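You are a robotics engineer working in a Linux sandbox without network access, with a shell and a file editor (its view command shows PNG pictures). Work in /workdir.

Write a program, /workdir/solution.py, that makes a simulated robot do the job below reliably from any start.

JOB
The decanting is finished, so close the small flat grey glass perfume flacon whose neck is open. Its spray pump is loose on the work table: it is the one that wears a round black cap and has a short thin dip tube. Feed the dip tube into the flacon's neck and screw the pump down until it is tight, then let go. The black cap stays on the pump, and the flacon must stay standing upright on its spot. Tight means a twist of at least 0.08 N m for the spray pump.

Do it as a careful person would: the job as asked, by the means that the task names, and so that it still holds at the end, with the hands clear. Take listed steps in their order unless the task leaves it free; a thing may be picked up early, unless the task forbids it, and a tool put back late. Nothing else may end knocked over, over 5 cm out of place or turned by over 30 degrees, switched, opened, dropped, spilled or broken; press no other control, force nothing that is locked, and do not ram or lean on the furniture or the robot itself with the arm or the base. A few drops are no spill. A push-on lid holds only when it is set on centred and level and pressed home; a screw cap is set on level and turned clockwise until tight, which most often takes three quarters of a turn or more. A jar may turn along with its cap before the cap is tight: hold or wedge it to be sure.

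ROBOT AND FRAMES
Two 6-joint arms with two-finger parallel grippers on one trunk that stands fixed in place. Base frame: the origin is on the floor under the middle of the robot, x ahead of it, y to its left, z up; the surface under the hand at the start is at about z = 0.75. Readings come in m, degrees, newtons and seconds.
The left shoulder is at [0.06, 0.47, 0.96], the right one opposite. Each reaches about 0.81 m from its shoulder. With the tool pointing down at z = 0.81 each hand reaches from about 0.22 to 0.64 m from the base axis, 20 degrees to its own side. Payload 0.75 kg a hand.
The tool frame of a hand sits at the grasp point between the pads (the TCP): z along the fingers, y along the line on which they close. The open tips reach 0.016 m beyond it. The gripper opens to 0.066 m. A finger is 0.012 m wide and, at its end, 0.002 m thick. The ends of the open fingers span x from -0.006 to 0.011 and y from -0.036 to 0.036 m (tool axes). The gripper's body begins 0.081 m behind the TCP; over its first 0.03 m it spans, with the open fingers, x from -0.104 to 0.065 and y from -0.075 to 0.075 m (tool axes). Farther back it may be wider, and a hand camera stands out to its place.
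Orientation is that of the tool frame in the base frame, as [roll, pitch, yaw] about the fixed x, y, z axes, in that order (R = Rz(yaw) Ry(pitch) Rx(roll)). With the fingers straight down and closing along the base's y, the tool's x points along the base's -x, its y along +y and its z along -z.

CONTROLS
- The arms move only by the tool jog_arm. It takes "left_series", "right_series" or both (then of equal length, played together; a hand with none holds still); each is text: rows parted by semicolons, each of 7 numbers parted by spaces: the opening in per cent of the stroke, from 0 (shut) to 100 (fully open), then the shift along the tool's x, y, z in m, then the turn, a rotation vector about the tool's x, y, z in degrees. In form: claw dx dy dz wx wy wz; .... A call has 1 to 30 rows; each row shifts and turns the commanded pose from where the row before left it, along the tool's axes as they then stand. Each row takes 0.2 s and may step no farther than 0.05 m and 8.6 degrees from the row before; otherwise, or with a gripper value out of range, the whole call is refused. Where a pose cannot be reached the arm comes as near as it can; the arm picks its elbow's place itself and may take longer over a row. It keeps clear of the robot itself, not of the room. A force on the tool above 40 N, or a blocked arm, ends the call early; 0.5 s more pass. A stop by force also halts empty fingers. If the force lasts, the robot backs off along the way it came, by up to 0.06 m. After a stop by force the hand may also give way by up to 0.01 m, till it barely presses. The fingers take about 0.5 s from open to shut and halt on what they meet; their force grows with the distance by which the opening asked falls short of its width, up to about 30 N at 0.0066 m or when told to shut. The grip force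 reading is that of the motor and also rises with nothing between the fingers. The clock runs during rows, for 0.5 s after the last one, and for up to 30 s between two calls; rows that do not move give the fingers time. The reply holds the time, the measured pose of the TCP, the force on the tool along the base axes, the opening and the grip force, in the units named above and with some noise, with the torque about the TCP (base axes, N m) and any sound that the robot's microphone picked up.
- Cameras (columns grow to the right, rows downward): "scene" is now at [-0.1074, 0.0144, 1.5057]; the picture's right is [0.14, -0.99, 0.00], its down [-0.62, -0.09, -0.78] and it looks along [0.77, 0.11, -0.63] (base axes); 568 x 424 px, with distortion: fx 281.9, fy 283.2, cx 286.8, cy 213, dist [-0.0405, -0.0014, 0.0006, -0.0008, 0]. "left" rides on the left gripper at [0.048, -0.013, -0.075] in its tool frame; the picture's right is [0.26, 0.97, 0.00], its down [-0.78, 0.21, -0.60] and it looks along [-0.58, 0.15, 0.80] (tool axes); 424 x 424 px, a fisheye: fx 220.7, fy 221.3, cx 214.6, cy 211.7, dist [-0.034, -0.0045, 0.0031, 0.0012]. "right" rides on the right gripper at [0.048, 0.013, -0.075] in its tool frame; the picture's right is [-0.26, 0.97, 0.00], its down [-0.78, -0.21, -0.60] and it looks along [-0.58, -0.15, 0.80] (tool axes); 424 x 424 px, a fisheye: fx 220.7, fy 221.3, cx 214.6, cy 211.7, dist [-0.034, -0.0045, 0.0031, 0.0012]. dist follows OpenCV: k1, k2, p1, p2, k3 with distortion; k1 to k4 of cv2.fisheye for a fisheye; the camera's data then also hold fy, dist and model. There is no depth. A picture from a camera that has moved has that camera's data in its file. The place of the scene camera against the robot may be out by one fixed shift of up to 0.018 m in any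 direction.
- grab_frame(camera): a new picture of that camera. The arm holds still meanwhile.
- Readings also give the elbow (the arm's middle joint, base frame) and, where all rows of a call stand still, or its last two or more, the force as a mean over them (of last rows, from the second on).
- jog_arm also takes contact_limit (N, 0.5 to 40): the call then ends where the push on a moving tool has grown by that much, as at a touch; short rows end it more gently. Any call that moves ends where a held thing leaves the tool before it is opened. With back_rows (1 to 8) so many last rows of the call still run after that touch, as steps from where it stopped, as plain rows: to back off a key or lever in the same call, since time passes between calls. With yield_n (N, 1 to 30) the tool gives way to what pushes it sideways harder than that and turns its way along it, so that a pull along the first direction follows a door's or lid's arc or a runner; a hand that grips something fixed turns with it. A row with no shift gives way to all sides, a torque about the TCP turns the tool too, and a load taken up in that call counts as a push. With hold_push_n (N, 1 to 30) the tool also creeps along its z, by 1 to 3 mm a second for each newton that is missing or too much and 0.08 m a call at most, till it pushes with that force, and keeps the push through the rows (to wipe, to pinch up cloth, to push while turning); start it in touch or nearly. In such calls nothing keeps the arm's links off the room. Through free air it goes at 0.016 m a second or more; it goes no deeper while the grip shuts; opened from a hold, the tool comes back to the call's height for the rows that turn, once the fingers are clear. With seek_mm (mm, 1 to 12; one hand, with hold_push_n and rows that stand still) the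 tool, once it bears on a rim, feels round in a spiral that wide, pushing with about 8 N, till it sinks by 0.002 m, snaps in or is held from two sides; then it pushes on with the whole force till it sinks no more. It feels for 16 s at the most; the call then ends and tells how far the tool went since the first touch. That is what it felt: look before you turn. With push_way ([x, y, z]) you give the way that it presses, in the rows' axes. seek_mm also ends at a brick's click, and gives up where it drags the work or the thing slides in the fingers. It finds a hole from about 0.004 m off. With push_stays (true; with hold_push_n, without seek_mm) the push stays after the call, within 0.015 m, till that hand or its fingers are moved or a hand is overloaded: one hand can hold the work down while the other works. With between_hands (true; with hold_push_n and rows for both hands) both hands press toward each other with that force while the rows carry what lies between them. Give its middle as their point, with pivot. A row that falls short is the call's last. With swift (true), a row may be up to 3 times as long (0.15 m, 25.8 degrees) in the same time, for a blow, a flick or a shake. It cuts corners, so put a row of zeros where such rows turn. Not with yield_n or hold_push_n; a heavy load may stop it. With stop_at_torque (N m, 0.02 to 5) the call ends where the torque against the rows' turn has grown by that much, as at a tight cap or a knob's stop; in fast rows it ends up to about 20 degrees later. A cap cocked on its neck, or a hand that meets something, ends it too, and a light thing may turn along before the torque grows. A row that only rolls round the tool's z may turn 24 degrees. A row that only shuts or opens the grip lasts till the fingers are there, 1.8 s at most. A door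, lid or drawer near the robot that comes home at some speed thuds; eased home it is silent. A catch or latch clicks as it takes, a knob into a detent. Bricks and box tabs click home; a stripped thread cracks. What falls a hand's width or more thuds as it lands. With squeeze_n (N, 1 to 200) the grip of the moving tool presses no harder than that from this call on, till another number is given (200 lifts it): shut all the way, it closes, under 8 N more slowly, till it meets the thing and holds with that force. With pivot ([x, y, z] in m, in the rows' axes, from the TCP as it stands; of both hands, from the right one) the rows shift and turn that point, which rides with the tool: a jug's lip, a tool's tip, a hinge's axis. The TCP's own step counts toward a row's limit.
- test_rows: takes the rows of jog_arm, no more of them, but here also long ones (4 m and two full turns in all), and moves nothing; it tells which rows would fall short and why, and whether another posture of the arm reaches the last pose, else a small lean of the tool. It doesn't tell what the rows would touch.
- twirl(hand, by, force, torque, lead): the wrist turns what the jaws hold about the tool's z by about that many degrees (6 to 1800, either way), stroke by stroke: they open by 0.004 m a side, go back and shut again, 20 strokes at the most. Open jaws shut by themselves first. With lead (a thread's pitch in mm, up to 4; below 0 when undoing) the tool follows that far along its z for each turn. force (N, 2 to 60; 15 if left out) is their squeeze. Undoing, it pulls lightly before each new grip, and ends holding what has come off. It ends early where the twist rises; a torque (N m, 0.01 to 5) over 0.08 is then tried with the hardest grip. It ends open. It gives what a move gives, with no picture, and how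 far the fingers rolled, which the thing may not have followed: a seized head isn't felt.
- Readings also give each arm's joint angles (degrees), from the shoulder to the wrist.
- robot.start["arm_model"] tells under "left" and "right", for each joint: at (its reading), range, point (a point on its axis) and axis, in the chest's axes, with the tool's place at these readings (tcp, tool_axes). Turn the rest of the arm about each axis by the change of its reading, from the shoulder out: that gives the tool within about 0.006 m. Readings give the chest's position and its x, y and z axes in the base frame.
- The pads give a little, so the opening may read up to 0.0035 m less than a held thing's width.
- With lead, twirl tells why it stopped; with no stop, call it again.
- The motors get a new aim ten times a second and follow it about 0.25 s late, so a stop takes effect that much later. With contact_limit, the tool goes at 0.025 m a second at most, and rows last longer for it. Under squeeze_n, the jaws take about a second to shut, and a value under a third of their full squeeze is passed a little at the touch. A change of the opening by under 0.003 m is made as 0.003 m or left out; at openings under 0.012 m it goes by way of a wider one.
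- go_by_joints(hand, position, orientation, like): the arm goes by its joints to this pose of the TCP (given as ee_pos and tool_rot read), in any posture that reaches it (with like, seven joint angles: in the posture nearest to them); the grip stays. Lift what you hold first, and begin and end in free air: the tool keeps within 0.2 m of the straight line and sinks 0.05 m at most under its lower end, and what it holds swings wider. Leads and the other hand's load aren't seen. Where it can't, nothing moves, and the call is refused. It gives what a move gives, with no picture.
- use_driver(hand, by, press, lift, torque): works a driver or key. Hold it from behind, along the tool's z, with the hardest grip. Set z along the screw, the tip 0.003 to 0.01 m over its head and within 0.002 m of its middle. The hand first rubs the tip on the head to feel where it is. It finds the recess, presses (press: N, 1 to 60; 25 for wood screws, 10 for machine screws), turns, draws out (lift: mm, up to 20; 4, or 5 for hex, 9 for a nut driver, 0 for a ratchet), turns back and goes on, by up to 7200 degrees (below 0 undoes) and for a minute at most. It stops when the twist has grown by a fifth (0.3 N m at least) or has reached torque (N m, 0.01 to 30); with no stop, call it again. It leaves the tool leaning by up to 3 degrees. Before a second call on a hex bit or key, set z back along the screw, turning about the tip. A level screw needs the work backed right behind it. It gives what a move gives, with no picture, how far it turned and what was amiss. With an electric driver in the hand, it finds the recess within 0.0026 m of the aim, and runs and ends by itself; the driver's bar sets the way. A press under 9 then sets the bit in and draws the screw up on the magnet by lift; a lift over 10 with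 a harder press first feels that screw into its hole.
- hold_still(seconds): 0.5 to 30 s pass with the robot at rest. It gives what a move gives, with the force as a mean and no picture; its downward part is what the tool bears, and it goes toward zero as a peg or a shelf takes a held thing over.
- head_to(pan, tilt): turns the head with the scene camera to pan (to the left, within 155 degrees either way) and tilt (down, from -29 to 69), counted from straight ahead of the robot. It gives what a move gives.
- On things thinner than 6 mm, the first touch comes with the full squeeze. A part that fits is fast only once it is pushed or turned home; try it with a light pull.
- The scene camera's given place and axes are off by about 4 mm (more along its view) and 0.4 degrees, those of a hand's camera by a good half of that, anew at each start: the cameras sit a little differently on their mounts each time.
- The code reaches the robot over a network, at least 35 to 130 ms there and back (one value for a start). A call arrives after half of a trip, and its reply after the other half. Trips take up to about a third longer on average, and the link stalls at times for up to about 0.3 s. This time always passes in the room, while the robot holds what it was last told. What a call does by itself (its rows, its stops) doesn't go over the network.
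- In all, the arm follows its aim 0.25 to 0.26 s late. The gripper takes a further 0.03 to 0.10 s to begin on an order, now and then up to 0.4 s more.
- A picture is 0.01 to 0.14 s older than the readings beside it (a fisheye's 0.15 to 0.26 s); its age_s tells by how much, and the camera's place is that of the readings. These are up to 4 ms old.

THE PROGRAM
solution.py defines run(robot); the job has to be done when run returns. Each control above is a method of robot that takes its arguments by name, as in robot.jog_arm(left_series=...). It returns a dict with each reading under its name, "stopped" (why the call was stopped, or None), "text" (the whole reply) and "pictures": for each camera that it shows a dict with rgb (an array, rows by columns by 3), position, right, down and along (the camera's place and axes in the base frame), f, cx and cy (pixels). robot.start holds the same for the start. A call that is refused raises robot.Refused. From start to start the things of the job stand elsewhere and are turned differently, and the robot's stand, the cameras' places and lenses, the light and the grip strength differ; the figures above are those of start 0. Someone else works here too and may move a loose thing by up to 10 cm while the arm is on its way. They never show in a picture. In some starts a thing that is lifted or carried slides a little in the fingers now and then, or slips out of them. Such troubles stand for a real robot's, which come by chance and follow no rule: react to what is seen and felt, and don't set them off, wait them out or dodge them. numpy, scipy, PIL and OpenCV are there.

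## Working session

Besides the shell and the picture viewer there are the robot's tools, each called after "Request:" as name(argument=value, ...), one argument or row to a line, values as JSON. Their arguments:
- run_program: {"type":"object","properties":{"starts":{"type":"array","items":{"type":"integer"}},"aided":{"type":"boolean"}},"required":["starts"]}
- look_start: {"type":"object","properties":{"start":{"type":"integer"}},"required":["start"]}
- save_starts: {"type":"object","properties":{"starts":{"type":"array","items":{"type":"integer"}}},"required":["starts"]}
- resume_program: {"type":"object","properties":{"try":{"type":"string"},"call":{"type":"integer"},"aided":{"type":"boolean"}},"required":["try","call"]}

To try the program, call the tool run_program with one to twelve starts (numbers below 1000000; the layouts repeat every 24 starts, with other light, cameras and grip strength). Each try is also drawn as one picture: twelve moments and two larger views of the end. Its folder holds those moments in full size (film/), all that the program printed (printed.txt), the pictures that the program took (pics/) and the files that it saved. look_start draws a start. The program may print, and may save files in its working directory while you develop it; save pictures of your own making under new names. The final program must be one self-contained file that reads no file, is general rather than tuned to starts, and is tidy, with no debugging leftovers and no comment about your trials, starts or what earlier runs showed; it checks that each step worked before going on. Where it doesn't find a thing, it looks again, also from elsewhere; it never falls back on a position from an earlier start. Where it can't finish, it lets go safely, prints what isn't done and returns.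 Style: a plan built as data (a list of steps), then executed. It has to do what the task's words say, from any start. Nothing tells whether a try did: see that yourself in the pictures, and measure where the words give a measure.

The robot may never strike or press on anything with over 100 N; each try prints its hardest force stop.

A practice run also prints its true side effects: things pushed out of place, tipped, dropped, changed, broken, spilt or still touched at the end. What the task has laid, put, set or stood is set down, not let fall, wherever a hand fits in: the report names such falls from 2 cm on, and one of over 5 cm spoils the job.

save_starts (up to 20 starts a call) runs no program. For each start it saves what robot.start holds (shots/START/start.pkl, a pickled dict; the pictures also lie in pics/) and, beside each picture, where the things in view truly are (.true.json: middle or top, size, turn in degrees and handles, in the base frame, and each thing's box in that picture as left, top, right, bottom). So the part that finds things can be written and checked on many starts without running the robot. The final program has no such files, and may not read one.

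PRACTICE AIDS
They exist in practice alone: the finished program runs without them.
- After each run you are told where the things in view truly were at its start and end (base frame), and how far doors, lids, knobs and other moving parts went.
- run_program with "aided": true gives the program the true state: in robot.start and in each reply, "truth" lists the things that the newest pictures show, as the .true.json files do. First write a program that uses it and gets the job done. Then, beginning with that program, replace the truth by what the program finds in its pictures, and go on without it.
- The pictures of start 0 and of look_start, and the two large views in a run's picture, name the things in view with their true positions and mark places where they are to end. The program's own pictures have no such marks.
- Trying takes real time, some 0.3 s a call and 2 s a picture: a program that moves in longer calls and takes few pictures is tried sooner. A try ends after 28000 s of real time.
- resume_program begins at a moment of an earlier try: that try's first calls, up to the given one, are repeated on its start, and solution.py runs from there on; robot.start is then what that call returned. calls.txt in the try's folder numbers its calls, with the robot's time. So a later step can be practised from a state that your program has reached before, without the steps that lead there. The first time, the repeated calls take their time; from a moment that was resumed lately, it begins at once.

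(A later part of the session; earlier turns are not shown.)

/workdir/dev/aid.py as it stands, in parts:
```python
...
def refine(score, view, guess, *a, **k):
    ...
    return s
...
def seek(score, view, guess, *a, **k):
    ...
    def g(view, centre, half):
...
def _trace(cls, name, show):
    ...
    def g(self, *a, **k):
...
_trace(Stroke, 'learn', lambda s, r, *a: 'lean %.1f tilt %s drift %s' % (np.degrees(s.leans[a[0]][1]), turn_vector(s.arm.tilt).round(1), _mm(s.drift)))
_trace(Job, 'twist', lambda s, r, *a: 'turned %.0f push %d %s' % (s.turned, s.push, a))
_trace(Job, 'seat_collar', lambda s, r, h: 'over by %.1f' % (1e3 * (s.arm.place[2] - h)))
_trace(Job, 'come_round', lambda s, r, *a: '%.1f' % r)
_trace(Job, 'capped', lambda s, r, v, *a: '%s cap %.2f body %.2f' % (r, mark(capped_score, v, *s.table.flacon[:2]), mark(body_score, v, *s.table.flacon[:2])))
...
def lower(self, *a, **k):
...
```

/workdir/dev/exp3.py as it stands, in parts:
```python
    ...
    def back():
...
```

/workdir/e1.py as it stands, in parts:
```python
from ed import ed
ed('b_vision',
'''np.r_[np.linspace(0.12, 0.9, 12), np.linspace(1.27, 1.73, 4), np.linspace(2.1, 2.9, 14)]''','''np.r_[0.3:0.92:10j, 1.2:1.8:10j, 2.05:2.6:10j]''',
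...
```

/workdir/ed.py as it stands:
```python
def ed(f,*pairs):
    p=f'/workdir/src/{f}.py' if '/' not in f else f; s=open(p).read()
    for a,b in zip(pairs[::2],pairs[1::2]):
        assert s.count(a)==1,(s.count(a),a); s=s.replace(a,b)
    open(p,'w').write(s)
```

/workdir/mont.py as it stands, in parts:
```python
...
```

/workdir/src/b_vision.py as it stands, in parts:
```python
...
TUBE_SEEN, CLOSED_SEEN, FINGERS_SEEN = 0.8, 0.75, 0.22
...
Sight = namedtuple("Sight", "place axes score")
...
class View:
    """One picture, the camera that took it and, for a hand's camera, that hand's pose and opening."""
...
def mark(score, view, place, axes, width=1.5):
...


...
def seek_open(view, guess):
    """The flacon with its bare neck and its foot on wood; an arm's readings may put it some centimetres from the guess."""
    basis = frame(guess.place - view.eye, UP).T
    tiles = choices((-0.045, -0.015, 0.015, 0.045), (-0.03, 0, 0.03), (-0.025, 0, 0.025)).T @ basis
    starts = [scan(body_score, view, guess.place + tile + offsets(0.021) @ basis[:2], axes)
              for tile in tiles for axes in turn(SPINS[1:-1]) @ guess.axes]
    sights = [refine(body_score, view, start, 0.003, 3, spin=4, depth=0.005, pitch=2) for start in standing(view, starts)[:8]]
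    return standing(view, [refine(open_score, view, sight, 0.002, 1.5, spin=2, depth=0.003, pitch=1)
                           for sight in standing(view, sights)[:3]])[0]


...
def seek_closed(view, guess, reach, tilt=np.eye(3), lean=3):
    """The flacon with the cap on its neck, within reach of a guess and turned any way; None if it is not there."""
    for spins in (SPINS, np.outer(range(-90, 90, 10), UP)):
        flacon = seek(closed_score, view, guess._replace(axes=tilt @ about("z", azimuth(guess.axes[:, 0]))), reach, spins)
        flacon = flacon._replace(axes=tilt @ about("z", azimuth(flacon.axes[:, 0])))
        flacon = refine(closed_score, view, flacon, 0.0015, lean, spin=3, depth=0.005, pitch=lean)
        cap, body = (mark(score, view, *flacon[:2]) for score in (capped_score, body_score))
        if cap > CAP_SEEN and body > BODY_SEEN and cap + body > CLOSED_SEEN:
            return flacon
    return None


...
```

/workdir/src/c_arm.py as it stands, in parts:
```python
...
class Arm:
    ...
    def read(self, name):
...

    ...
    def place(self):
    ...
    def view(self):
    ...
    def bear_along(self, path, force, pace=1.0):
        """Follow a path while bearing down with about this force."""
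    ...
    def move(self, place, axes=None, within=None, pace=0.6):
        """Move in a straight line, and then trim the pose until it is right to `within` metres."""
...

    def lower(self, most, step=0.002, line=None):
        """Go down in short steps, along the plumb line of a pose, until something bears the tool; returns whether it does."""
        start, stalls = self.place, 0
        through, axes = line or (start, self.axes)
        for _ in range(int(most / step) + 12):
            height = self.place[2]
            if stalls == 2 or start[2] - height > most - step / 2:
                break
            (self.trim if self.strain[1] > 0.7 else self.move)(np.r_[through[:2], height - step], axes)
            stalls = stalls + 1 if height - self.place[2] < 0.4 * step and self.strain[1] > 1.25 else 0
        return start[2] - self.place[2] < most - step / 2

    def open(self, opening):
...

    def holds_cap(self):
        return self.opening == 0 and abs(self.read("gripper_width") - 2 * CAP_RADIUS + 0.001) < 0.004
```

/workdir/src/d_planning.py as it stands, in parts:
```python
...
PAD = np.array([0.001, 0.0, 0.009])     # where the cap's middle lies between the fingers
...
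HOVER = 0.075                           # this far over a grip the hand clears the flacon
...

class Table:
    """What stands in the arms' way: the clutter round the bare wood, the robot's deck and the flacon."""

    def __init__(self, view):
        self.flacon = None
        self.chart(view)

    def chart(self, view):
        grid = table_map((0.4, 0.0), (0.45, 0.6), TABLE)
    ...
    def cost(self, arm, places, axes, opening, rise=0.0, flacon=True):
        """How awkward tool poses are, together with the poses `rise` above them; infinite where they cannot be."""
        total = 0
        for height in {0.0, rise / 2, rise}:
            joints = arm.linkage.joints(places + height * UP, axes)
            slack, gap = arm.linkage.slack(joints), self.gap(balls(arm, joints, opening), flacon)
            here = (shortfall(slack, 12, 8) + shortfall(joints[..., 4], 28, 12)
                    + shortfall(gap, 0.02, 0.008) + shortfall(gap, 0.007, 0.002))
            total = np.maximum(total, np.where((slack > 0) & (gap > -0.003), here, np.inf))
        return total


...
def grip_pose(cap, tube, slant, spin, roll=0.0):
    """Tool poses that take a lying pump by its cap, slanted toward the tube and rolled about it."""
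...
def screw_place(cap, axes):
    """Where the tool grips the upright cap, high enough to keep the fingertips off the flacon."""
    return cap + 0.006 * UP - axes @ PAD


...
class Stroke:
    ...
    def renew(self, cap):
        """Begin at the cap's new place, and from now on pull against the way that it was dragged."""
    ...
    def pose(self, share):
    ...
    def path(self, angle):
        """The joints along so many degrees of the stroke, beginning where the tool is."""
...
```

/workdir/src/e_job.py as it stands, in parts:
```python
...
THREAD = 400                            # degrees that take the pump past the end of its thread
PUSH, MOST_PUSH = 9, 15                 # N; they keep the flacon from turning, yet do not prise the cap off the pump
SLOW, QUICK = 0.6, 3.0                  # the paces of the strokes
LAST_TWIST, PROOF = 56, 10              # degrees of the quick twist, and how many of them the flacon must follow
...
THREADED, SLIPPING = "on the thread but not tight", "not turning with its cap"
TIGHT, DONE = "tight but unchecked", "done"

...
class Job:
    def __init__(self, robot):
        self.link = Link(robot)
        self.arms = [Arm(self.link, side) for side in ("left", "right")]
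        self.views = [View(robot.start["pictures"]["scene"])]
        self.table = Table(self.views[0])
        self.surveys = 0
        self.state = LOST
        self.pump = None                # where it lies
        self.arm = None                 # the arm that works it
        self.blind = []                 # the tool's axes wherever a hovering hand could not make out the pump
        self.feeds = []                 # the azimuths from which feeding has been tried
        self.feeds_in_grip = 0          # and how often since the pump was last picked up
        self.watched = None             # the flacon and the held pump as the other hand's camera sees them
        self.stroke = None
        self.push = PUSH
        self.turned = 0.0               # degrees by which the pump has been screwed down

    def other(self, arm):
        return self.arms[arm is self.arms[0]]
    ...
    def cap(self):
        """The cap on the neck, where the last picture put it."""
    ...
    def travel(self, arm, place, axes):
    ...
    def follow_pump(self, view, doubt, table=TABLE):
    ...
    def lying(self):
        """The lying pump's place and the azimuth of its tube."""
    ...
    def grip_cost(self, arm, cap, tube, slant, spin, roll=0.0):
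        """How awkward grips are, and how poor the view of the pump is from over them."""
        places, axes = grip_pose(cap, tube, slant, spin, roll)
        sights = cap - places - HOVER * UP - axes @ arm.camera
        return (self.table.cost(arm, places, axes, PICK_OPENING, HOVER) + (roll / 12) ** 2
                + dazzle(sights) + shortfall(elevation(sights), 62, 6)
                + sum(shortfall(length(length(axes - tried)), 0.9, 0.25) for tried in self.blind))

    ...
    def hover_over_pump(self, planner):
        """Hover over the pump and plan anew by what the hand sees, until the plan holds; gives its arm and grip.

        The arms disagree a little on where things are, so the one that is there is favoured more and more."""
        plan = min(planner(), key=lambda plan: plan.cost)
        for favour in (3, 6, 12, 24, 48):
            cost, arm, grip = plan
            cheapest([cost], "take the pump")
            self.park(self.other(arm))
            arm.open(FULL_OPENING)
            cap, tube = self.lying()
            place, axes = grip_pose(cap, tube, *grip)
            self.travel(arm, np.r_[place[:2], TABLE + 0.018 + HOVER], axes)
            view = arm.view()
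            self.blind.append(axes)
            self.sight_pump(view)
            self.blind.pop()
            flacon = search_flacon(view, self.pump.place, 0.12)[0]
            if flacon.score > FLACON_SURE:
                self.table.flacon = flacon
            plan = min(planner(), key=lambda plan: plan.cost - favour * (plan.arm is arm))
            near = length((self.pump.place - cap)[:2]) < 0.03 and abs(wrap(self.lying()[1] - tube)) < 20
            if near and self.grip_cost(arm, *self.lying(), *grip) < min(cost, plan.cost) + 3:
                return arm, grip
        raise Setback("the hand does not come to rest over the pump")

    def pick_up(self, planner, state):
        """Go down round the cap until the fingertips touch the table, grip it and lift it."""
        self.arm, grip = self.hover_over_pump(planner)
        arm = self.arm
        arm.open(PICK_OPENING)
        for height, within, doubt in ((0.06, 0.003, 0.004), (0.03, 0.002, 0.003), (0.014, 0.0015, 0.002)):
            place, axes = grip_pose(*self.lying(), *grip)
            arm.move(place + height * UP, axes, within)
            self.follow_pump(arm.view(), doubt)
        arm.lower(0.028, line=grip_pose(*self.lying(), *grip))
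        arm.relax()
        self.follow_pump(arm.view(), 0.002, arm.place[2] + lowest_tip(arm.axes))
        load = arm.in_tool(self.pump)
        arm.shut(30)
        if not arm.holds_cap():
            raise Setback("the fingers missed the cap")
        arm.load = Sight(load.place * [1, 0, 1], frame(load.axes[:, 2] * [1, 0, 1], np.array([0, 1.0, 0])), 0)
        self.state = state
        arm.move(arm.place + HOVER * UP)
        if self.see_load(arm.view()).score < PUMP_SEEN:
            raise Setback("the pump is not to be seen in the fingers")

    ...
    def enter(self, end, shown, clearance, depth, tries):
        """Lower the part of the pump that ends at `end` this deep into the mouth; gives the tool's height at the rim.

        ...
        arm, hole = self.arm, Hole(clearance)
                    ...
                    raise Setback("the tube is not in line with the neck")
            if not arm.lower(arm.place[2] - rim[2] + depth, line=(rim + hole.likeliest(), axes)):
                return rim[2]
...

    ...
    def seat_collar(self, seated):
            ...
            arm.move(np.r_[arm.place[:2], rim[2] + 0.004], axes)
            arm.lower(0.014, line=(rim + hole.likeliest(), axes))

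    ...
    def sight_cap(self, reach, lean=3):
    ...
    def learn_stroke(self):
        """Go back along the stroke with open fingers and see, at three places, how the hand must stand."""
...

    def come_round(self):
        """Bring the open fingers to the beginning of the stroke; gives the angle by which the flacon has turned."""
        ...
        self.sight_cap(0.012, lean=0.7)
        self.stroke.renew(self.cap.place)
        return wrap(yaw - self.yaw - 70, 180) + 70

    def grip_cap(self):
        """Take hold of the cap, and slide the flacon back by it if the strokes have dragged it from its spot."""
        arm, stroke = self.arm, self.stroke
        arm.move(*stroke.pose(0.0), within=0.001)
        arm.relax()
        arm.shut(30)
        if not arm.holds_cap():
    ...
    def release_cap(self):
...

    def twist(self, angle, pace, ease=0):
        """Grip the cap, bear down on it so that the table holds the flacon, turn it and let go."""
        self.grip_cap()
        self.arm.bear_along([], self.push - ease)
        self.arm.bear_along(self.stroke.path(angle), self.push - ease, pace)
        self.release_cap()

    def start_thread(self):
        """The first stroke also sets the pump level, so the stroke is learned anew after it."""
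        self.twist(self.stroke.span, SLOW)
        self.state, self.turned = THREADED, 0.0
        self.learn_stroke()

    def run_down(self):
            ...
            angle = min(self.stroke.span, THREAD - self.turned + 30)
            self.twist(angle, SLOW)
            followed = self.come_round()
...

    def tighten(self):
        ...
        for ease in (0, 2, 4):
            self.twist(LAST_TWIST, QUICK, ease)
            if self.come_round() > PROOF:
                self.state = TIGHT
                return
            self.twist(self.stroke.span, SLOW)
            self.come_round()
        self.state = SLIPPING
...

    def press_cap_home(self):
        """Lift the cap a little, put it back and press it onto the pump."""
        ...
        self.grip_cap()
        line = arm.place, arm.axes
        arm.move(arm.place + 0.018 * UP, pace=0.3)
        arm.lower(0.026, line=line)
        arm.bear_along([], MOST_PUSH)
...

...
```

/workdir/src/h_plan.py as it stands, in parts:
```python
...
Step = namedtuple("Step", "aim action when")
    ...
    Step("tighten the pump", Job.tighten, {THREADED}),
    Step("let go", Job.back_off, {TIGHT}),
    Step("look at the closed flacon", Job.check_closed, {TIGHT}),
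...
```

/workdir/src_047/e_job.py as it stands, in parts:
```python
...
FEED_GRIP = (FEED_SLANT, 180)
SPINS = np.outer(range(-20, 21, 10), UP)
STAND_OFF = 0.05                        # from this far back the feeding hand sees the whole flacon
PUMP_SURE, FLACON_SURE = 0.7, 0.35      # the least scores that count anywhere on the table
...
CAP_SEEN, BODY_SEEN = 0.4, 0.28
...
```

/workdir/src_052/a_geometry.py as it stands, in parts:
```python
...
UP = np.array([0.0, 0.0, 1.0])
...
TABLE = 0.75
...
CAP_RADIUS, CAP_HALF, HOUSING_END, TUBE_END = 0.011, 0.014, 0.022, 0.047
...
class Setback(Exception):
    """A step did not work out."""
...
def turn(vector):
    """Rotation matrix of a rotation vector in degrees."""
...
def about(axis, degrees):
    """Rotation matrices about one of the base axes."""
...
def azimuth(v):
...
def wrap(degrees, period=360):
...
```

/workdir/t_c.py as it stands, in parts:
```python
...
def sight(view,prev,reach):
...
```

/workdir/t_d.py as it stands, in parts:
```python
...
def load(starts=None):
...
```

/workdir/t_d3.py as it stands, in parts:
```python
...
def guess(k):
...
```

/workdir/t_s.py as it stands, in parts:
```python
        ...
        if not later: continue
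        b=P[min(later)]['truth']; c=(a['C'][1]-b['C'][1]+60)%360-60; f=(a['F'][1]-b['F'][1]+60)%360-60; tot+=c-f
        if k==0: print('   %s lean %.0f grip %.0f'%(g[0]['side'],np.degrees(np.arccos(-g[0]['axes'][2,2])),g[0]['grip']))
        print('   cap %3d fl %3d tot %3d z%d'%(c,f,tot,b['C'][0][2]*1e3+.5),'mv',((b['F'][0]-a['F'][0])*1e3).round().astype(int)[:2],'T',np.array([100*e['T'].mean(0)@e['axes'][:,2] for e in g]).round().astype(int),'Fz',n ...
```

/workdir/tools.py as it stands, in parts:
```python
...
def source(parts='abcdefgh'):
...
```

View /workdir/m.png

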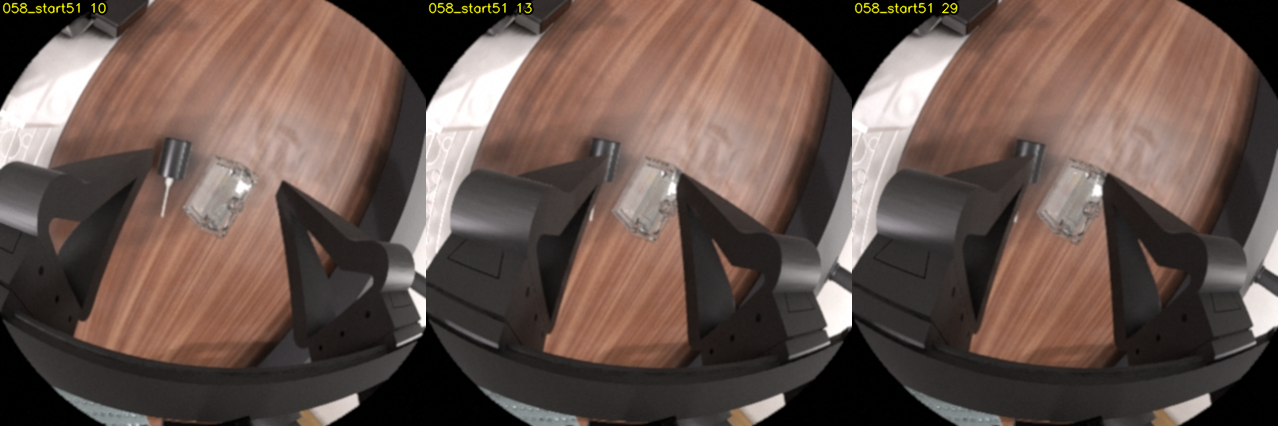

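```bash
cd /workdir && export OMP_NUM_THREADS=1 && rm -rf src_058 && cp -r src src_058 && python - <<'E'
from ed import ed
ed('d_planning','''class Table:''','''def upward(axes):
    """The way by which a tool rises by one metre and keeps what it leaves midway between its fingers."""
    way = UP - axes[..., 2:, 1] * axes[..., 1]
    return way / np.maximum(way[..., 2:], 0.5)


class Table:''','places + height * UP, axes)','places + height * upward(axes), axes)','cap + 0.006 * UP - axes @ PAD','cap + 0.007 * UP - axes @ PAD')
ed('c_arm','''    def lower(self, most, step=0.002, line=None):
        """Go down in short steps, along the plumb line of a pose, until something bears the tool; returns whether it does."""
        start, stalls = self.place, 0
        through, axes = line or (start, self.axes)
''','''    def lower(self, most, step=0.002, pose=None, way=UP):
        """Go down in short steps, along a line through a pose, until something bears the tool; returns whether it does."""
        start, stalls = self.place, 0
        through, axes = pose or (start, self.axes)
''','''(np.r_[through[:2], height - step], axes)''','''(through + (height - step - through[2]) * way, axes)''',
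'''    def holds_cap(self):
        return self.opening == 0 and abs(self.read("gripper_width") - 2 * CAP_RADIUS + 0.001) < 0.004
''','''    def holds_cap(self):
        """The pads give a little on the cap; the flacon's body would keep them a millimetre wider than this."""
        return self.opening == 0 and 0.017 < self.read("gripper_width") < 0.0215
''')
ed('e_job','sights = cap - places - HOVER * UP - axes @ arm.camera','sights = cap - places - HOVER * upward(axes) - axes @ arm.camera',
'''            self.travel(arm, np.r_[place[:2], TABLE + 0.018 + HOVER], axes)''','''            self.travel(arm, place + (TABLE + 0.018 + HOVER - place[2]) * upward(axes), axes)''',
'''            arm.move(place + height * UP, axes, within)
            self.follow_pump(arm.view(), doubt)
        arm.lower(0.028, line=grip_pose(*self.lying(), *grip))
''','''            arm.move(place + height * upward(axes), axes, within)
            self.follow_pump(arm.view(), doubt)
        arm.lower(0.028, pose=grip_pose(*self.lying(), *grip), way=upward(axes))
''','''        self.state = state
        arm.move(arm.place + HOVER * UP)
''','''        self.state = state
        arm.move(arm.place + HOVER * upward(axes))
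''','depth, line=(rim','depth, pose=(rim','0.014, line=(rim','0.014, pose=(rim','''        line = arm.place, arm.axes
''','''        pose = arm.place, arm.axes
''','line=line','pose=pose',
'''TIGHT, DONE = "tight but unchecked", "done"''','''ASKEW, TIGHT, DONE = "tight on a flacon that has turned", "tight but unchecked", "done"''',
'''        self.turned = 0.0               # degrees by which the pump has been screwed down
''','''        self.turned = 0.0               # degrees by which the pump has been screwed down
        self.spun = 0.0                 # and by which the flacon has turned along
''',
'''        self.stroke.renew(self.cap.place)
        return wrap(yaw - self.yaw - 70, 180) + 70
''','''        self.stroke.renew(self.cap.place)
        return self.note_spin(yaw, expected)

    def note_spin(self, yaw, expected=0.0):
        """The angle by which the flacon has turned clockwise from a yaw; it looks the same after half a turn."""
        angle = wrap(yaw - self.yaw - expected, 180) + expected
        self.spun += angle
        return angle
''','def come_round(self):','def come_round(self, expected=70):',
'''    def twist(self, angle, pace, ease=0):''','''    def twist(self, angle, push, pace=SLOW):''',
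'''        self.arm.bear_along([], self.push - ease)
        self.arm.bear_along(self.stroke.path(angle), self.push - ease, pace)
''','''        self.arm.bear_along([], push)
        self.arm.bear_along(self.stroke.path(angle), push, pace)
''','''        self.twist(self.stroke.span, SLOW)
        self.state, self.turned = THREADED, 0.0
        self.learn_stroke()
''','''        yaw = self.yaw
        self.twist(self.stroke.span, self.push)
        self.state, self.turned = THREADED, 0.0
        self.learn_stroke()
        self.note_spin(yaw)
''','self.twist(angle, SLOW)','self.twist(angle, self.push)','self.twist(LAST_TWIST, QUICK, ease)','self.twist(LAST_TWIST, self.push - ease, QUICK)',
'''                self.state = TIGHT
                return
            self.twist(self.stroke.span, SLOW)
''','''                self.state = ASKEW if abs(wrap(self.spun)) > FACING else TIGHT
                return
            self.twist(self.stroke.span, self.push)
''','''    def press_cap_home(self):''','''    def face_as_before(self):
        """Turn the flacon on round until it faces as it did: turning it back by the cap could loosen the pump."""
        self.state = TIGHT
        for _ in range(8):
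            if abs(wrap(self.spun)) < FACING:
                return
            angle = min(self.stroke.span, -self.spun % 360)
            self.twist(angle, LIGHT_PUSH)
            self.table.flacon = self.table.flacon._replace(axes=about("z", -angle) @ self.table.flacon.axes)
            self.spun += angle
            self.come_round(-70)

    def press_cap_home(self):''',
'''PUSH, MOST_PUSH = 9, 15 ''','''PUSH, MOST_PUSH = 9, 15 ''','''SLOW, QUICK = 0.6, 3.0 ''','''LIGHT_PUSH = 1                          # under this one the flacon turns along
FACING = 15                             # degrees by which it may end turned
SLOW, QUICK = 0.6, 3.0 ''')
ed('h_plan','''    Step("let go",''','''    Step("turn the flacon to face as it did", Job.face_as_before, {ASKEW}),
    Step("let go",''')
ed('/workdir/dev/aid.py',"""_trace(Job, 'come_round', lambda s, r, *a: '%.1f' % r)""","""_trace(Job, 'come_round', lambda s, r, *a: '%.1f spun %.0f' % (r, s.spun))""")
E
sed -n '/def come_round/,/def grip_cap/p' src/e_job.py
```

```text
    def come_round(self, expected=70):
        """Bring the open fingers to the beginning of the stroke; gives the angle by which the flacon has turned."""
        yaw, (place, axes) = self.yaw, self.stroke.pose(0.0)
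        self.arm.move(place + 0.002 * UP, axes, pace=1.0)
        self.sight_cap(0.012, lean=0.7)
        self.stroke.renew(self.cap.place)
        return self.note_spin(yaw, expected)

    def note_spin(self, yaw, expected=0.0):
        """The angle by which the flacon has turned clockwise from a yaw; it looks the same after half a turn."""
        angle = wrap(yaw - self.yaw - expected, 180) + expected
        self.spun += angle
        return angle

    def grip_cap(self):
```

```bash
cd /workdir && export OMP_NUM_THREADS=1 && cat > t_yaw.py <<'E'
from tools import *
import sys,time
exec(source('ab'))
part=int(sys.argv[1]); R=[]
def variant(view,guess,spins,tilt,lean=0.7):
    f=seek(closed_score, view, guess._replace(axes=tilt @ about("z", azimuth(guess.axes[:, 0]))), 0.012, np.outer(spins,UP))
    f=f._replace(axes=tilt @ about("z", azimuth(f.axes[:, 0])))
    return refine(closed_score, view, f, 0.0015, lean, spin=3, depth=0.005, pitch=lean)
for d in sorted(glob.glob('runs/05[248]*'))[part::2]:
    L,P=pickle.load(open(d+'/log.pkl','rb')); seen=set()
    for e in L:
        if e['op']=='seek' and e['kind']=='closed' and e['step'] in('screw the pump down','tighten the pump') and e['n'] not in seen and 'F' in P[e['n']]['truth']:
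            seen.add(e['n']); p=P[e['n']]; v=View(p,p['hand']); g=Sight(*e['guess']); ty=p['truth']['F'][1]
            tilt=g.axes@about('z',-azimuth(g.axes[:,0]))
            a=variant(v,g,range(-20,21,10),tilt); b=variant(v,g._replace(axes=tilt@about('z',azimuth(g.axes[:,0])+75)),range(-90,90,10),tilt)
            E=[wrap(azimuth(s.axes[:,0])-ty,180) for s in (a,b)]; R.append((abs(wrap(E[0]-E[1],180)),a.score,b.score))
            if R[-1][0]>5: print(d[5:],e['n'],'near %.0f %.2f | full %.0f %.2f'%(E[0],a.score,E[1],b.score),'guess %.0f'%wrap(azimuth(g.axes[:,0])-ty,180))
print(len(R),np.percentile(np.array(R),[5,50,95],axis=0).round(2).tolist())
E
python t_yaw.py 0 > /tmp/o0 & python t_yaw.py 1 > /tmp/o1; wait; cat /tmp/o0 /tmp/o1
```

```text
73 [[0.01, 1.01, 1.01], [0.06, 1.16, 1.16], [3.85, 1.33, 1.33]]
054_start52 216 near 36 0.83 | full 1 1.12 guess 49
054_start54 258 near 24 1.04 | full -2 1.36 guess 53
054_start71 210 near 12 1.13 | full 7 1.15 guess 9
054_start71 247 near 5 1.06 | full 12 0.98 guess 10
83 [[0.01, 1.03, 1.04], [0.13, 1.2, 1.2], [3.31, 1.45, 1.45]]
```

```bash
cd /workdir && export OMP_NUM_THREADS=1 && python - <<'E'
from ed import ed
ed('b_vision','''    for spins in (SPINS, np.outer(range(-90, 90, 10), UP)):
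        flacon = seek(closed_score, view, guess._replace(axes=tilt @ about("z", azimuth(guess.axes[:, 0]))), reach, spins)
        flacon = flacon._replace(axes=tilt @ about("z", azimuth(flacon.axes[:, 0])))
        flacon = refine(closed_score, view, flacon, 0.0015, lean, spin=3, depth=0.005, pitch=lean)
        cap, body = (mark(score, view, *flacon[:2]) for score in (capped_score, body_score))
        if cap > CAP_SEEN and body > BODY_SEEN and cap + body > CLOSED_SEEN:
            return flacon
    return None
''','''    def upright(sight):
        return sight._replace(axes=tilt @ about("z", azimuth(sight.axes[:, 0])))

    flacon = seek(closed_score, view, upright(guess), reach, np.outer(range(-90, 90, 10), UP))
    flacon = refine(closed_score, view, upright(flacon), 0.0015, lean, spin=3, depth=0.005, pitch=lean)
    cap, body = (mark(score, view, flacon.place, flacon.axes) for score in (capped_score, body_score))
    return flacon if cap > CAP_SEEN and body > BODY_SEEN and cap + body > CLOSED_SEEN else None
''','''SPINS = np.outer(range(-20, 21, 10), UP)
''','','''for tile in tiles for axes in turn(SPINS[1:-1]) @ guess.axes]''','''for tile in tiles for axes in about("z", (-10, 0, 10)) @ guess.axes]''')
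s=open('src/e_job.py').read()
a=s.index('    def come_round('); b=s.index('    def grip_cap(')
s=s[:a]+'''    def come_round(self):
        """Bring the open fingers to the beginning of the stroke and see where the cap is now."""
        place, axes = self.stroke.pose(0.0)
        self.arm.move(place + 0.002 * UP, axes, pace=1.0)
        self.sight_cap(0.012, lean=0.7)
        self.stroke.renew(self.cap.place)

'''+s[b:]
a=s.index('    def twist('); b=s.index('    def press_cap_home(')
s=s[:a]+'''    def twist(self, angle, push, pace=SLOW, way_back=None):
        """Grip the cap, bear down on it, turn it, let go and come back; gives the angle by which the flacon followed."""
        yaw = self.yaw
        self.grip_cap()
        self.arm.bear_along([], push)
        self.arm.bear_along(self.stroke.path(angle), push, pace)
        self.release_cap()
        (way_back or self.come_round)()
        followed = wrap(yaw - self.yaw - angle / 2, 180) + angle / 2
        self.spun += followed
        return followed

    def start_thread(self):
        """The first stroke also sets the pump level, so the stroke is learned anew on the way back."""
        self.twist(self.stroke.span, self.push, way_back=self.learn_stroke)
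        self.state, self.turned = THREADED, 0.0

    def run_down(self):
        """Turn the pump to the end of its thread, bearing down harder if the flacon turns along."""
        for _ in range(12):
            if self.turned > THREAD:
                return
            angle = min(self.stroke.span, THREAD - self.turned + 30)
            followed = self.twist(angle, self.push)
            self.turned += angle - followed
            if followed > max(angle / 4, PROOF):
                self.push = min(self.push + 3, MOST_PUSH)
        raise Setback("the pump does not run down its thread")

    def tighten(self):
        """A quick twist carries the pressed-down flacon round only through a tight pump and a cap that is fast on it."""
        for ease in (0, 2, 4):
            if self.twist(LAST_TWIST, self.push - ease, QUICK) > PROOF:
                self.state = ASKEW
                return
            self.twist(self.stroke.span, self.push)
        self.state = SLIPPING
        raise Setback("the twist does not reach the flacon")

    def face_as_before(self):
        """Turn the flacon on round until it faces as it did: turning it back by the cap could loosen the pump."""
        self.state = TIGHT
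        for _ in range(8):
            if abs(wrap(self.spun)) > FACING:
                self.twist(min(self.stroke.span, -self.spun % 360), LIGHT_PUSH)

'''+s[b:]
open('src/e_job.py','w').write(s)
ed('/workdir/dev/aid.py',"""_trace(Job, 'come_round', lambda s, r, *a: '%.1f spun %.0f' % (r, s.spun))\n""","","""'turned %.0f push %d %s' % (s.turned, s.push, a))""","""'followed %.0f spun %.0f turned %.0f %s' % (r, s.spun, s.turned, np.round(a, 1)))""")
s=open('t_s.py').read().replace("c=(a['C'][1]-b['C'][1]+60)%360-60; f=(a['F'][1]-b['F'][1]+60)%360-60;","c=(a['C'][1]-b['C'][1]+60)%360-60; f=(a['F'][1]-b['F'][1]+60)%360-60; est=(re.findall('twist followed (\\S+)',t)+['?']*30)[k];").replace("print('   cap %3d fl %3d tot %3d z%d'%(c,f,tot,","print('   cap %3d fl %3d (%3s) tot %3d z%d'%(c,f,est,tot,")
s+="""    if groups: F0,F1=P[pics[0]]['truth']['F'],P[pics[-1]]['truth']['F']; print('   END turned %d moved %.0f'%((F0[1]-F1[1]+180)%360-180,1e3*np.linalg.norm(F0[0]-F1[0])))
"""
open('t_s.py','w').write(s)
E
./build.sh aid && python t_plan.py 2>&1 | cut -c1-120 | head -24
```

```text
1867 solution.py
 0 carry r 4.6 [-10, 0, -16] -> [ 0.42 -0.15] 135 | feed r 0.0 80 watch az -40 el 39 d 0.16 lean 60 camup 0.9 0.9s
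 1 carry l 0.7 [-20, 0, 0] -> [0.42 0.09] 30 | feed l 0.0 -20 watch az 96 el 30 d 0.20 lean 50 camup -0.8 0.9s
 2 carry l 0.6 [-20, 0, 0] -> [0.42 0.  ] 90 | feed r 0.0 160 watch az -100 el 39 d 0.16 lean 60 camup 0.9 0.9s
 3 carry l inf [-50, 0, -24] -> [0.36 0.  ] 105 | feed r 0.0 90 watch az -12 el 49 d 0.20 lean 50 camup 0.8 1.0s
 4 carry l 1.2 [-15, 180, 8] -> [0.45 0.18] 30 | feed l 0.0 -10 watch az 100 el 39 d 0.16 lean 60 camup 0.9 1.0s
 5 carry l 3.0 [-35, 0, 8] -> [0.39 0.09] 60 | feed l 0.4 -30 watch az 85 el 39 d 0.16 lean 60 camup 0.9 0.9s
 6 carry l 4.2 [0, 180, -8] -> [0.45 0.15] 15 | feed l 0.0 -10 watch az 100 el 39 d 0.16 lean 60 camup 0.9 1.0s
 7 carry l 3.3 [-30, 0, 0] -> [0.45 0.  ] 90 | feed r 2.0 0 watch az -85 el 39 d 0.25 lean 60 camup 0.9 1.0s
 8 carry l 0.8 [-20, 0, 0] -> [0.42 0.09] 30 | feed l 0.0 -30 watch az 85 el 39 d 0.16 lean 60 camup 0.9 0.9s
 9 carry l 0.6 [-20, 0, 0] -> [0.42 0.03] 90 | feed r 0.0 130 watch az -130 el 39 d 0.16 lean 60 camup 0.9 0.9s
10 carry l 0.9 [-20, 180, 0] -> [0.42 0.09] 30 | feed l 0.0 -10 watch az 96 el 30 d 0.20 lean 50 camup -0.8 0.9s
11 carry r 1.0 [-15, 180, -8] -> [ 0.45 -0.09] 105 | feed r 0.0 130 watch az -130 el 39 d 0.16 lean 60 camup 0.9 0.9s
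12 carry l 0.8 [-20, 0, 0] -> [0.42 0.09] 30 | feed l 0.1 -30 watch az 94 el 40 d 0.20 lean 40 camup -0.6 0.8s
13 carry l 0.9 [-20, 0, 0] -> [0.39 0.09] 60 | feed l 0.9 -30 watch az 94 el 40 d 0.20 lean 40 camup -0.6 0.9s
14 carry l 3.0 [-35, 0, 8] -> [0.39 0.09] 225 | feed l 0.0 -30 watch az 85 el 39 d 0.16 lean 60 camup 0.9 0.9s
15 carry r 1.0 [-15, 180, -8] -> [ 0.45 -0.09] 105 | feed r 0.0 130 watch az -130 el 39 d 0.16 lean 60 camup 0.9 0.9s
16 carry l 0.3 [-10, 180, 0] -> [0.45 0.12] 270 | feed l 0.0 -10 watch az 96 el 30 d 0.20 lean 50 camup -0.8 0.9s
17 carry l 1.4 [-30, 0, 0] -> [0.45 0.  ] 90 | feed r 0.0 130 watch az -130 el 39 d 0.16 lean 60 camup 0.9 0.9s
18 carry l 1.5 [-15, 0, 0] -> [0.42 0.12] 30 | feed l 0.0 -120 watch az 130 el 39 d 0.16 lean 60 camup 0.9 0.9s
19 carry l 0.8 [-20, 0, 0] -> [0.42 0.09] 30 | feed l 0.0 -90 watch az -5 el 39 d 0.25 lean 60 camup 0.9 0.9s
20 carry r 1.4 [-15, 180, -8] -> [ 0.36 -0.06] 105 | feed r 0.2 0 watch az -85 el 39 d 0.25 lean 60 camup 0.9 0.9s
21 carry l 0.7 [-20, 0, 0] -> [0.45 0.  ] 90 | feed r 0.0 130 watch az -130 el 39 d 0.16 lean 60 camup 0.9 0.9s
22 carry l 0.7 [-20, 180, 0] -> [ 0.42 -0.03] 105 | feed r 0.0 120 watch az -132 el 49 d 0.16 lean 50 camup 0.8 0.9s
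23 carry l 0.3 [-10, 180, 0] -> [0.45 0.12] 270 | feed l 0.0 -20 watch az 85 el 39 d 0.16 lean 60 camup 0.9 0.9s
```

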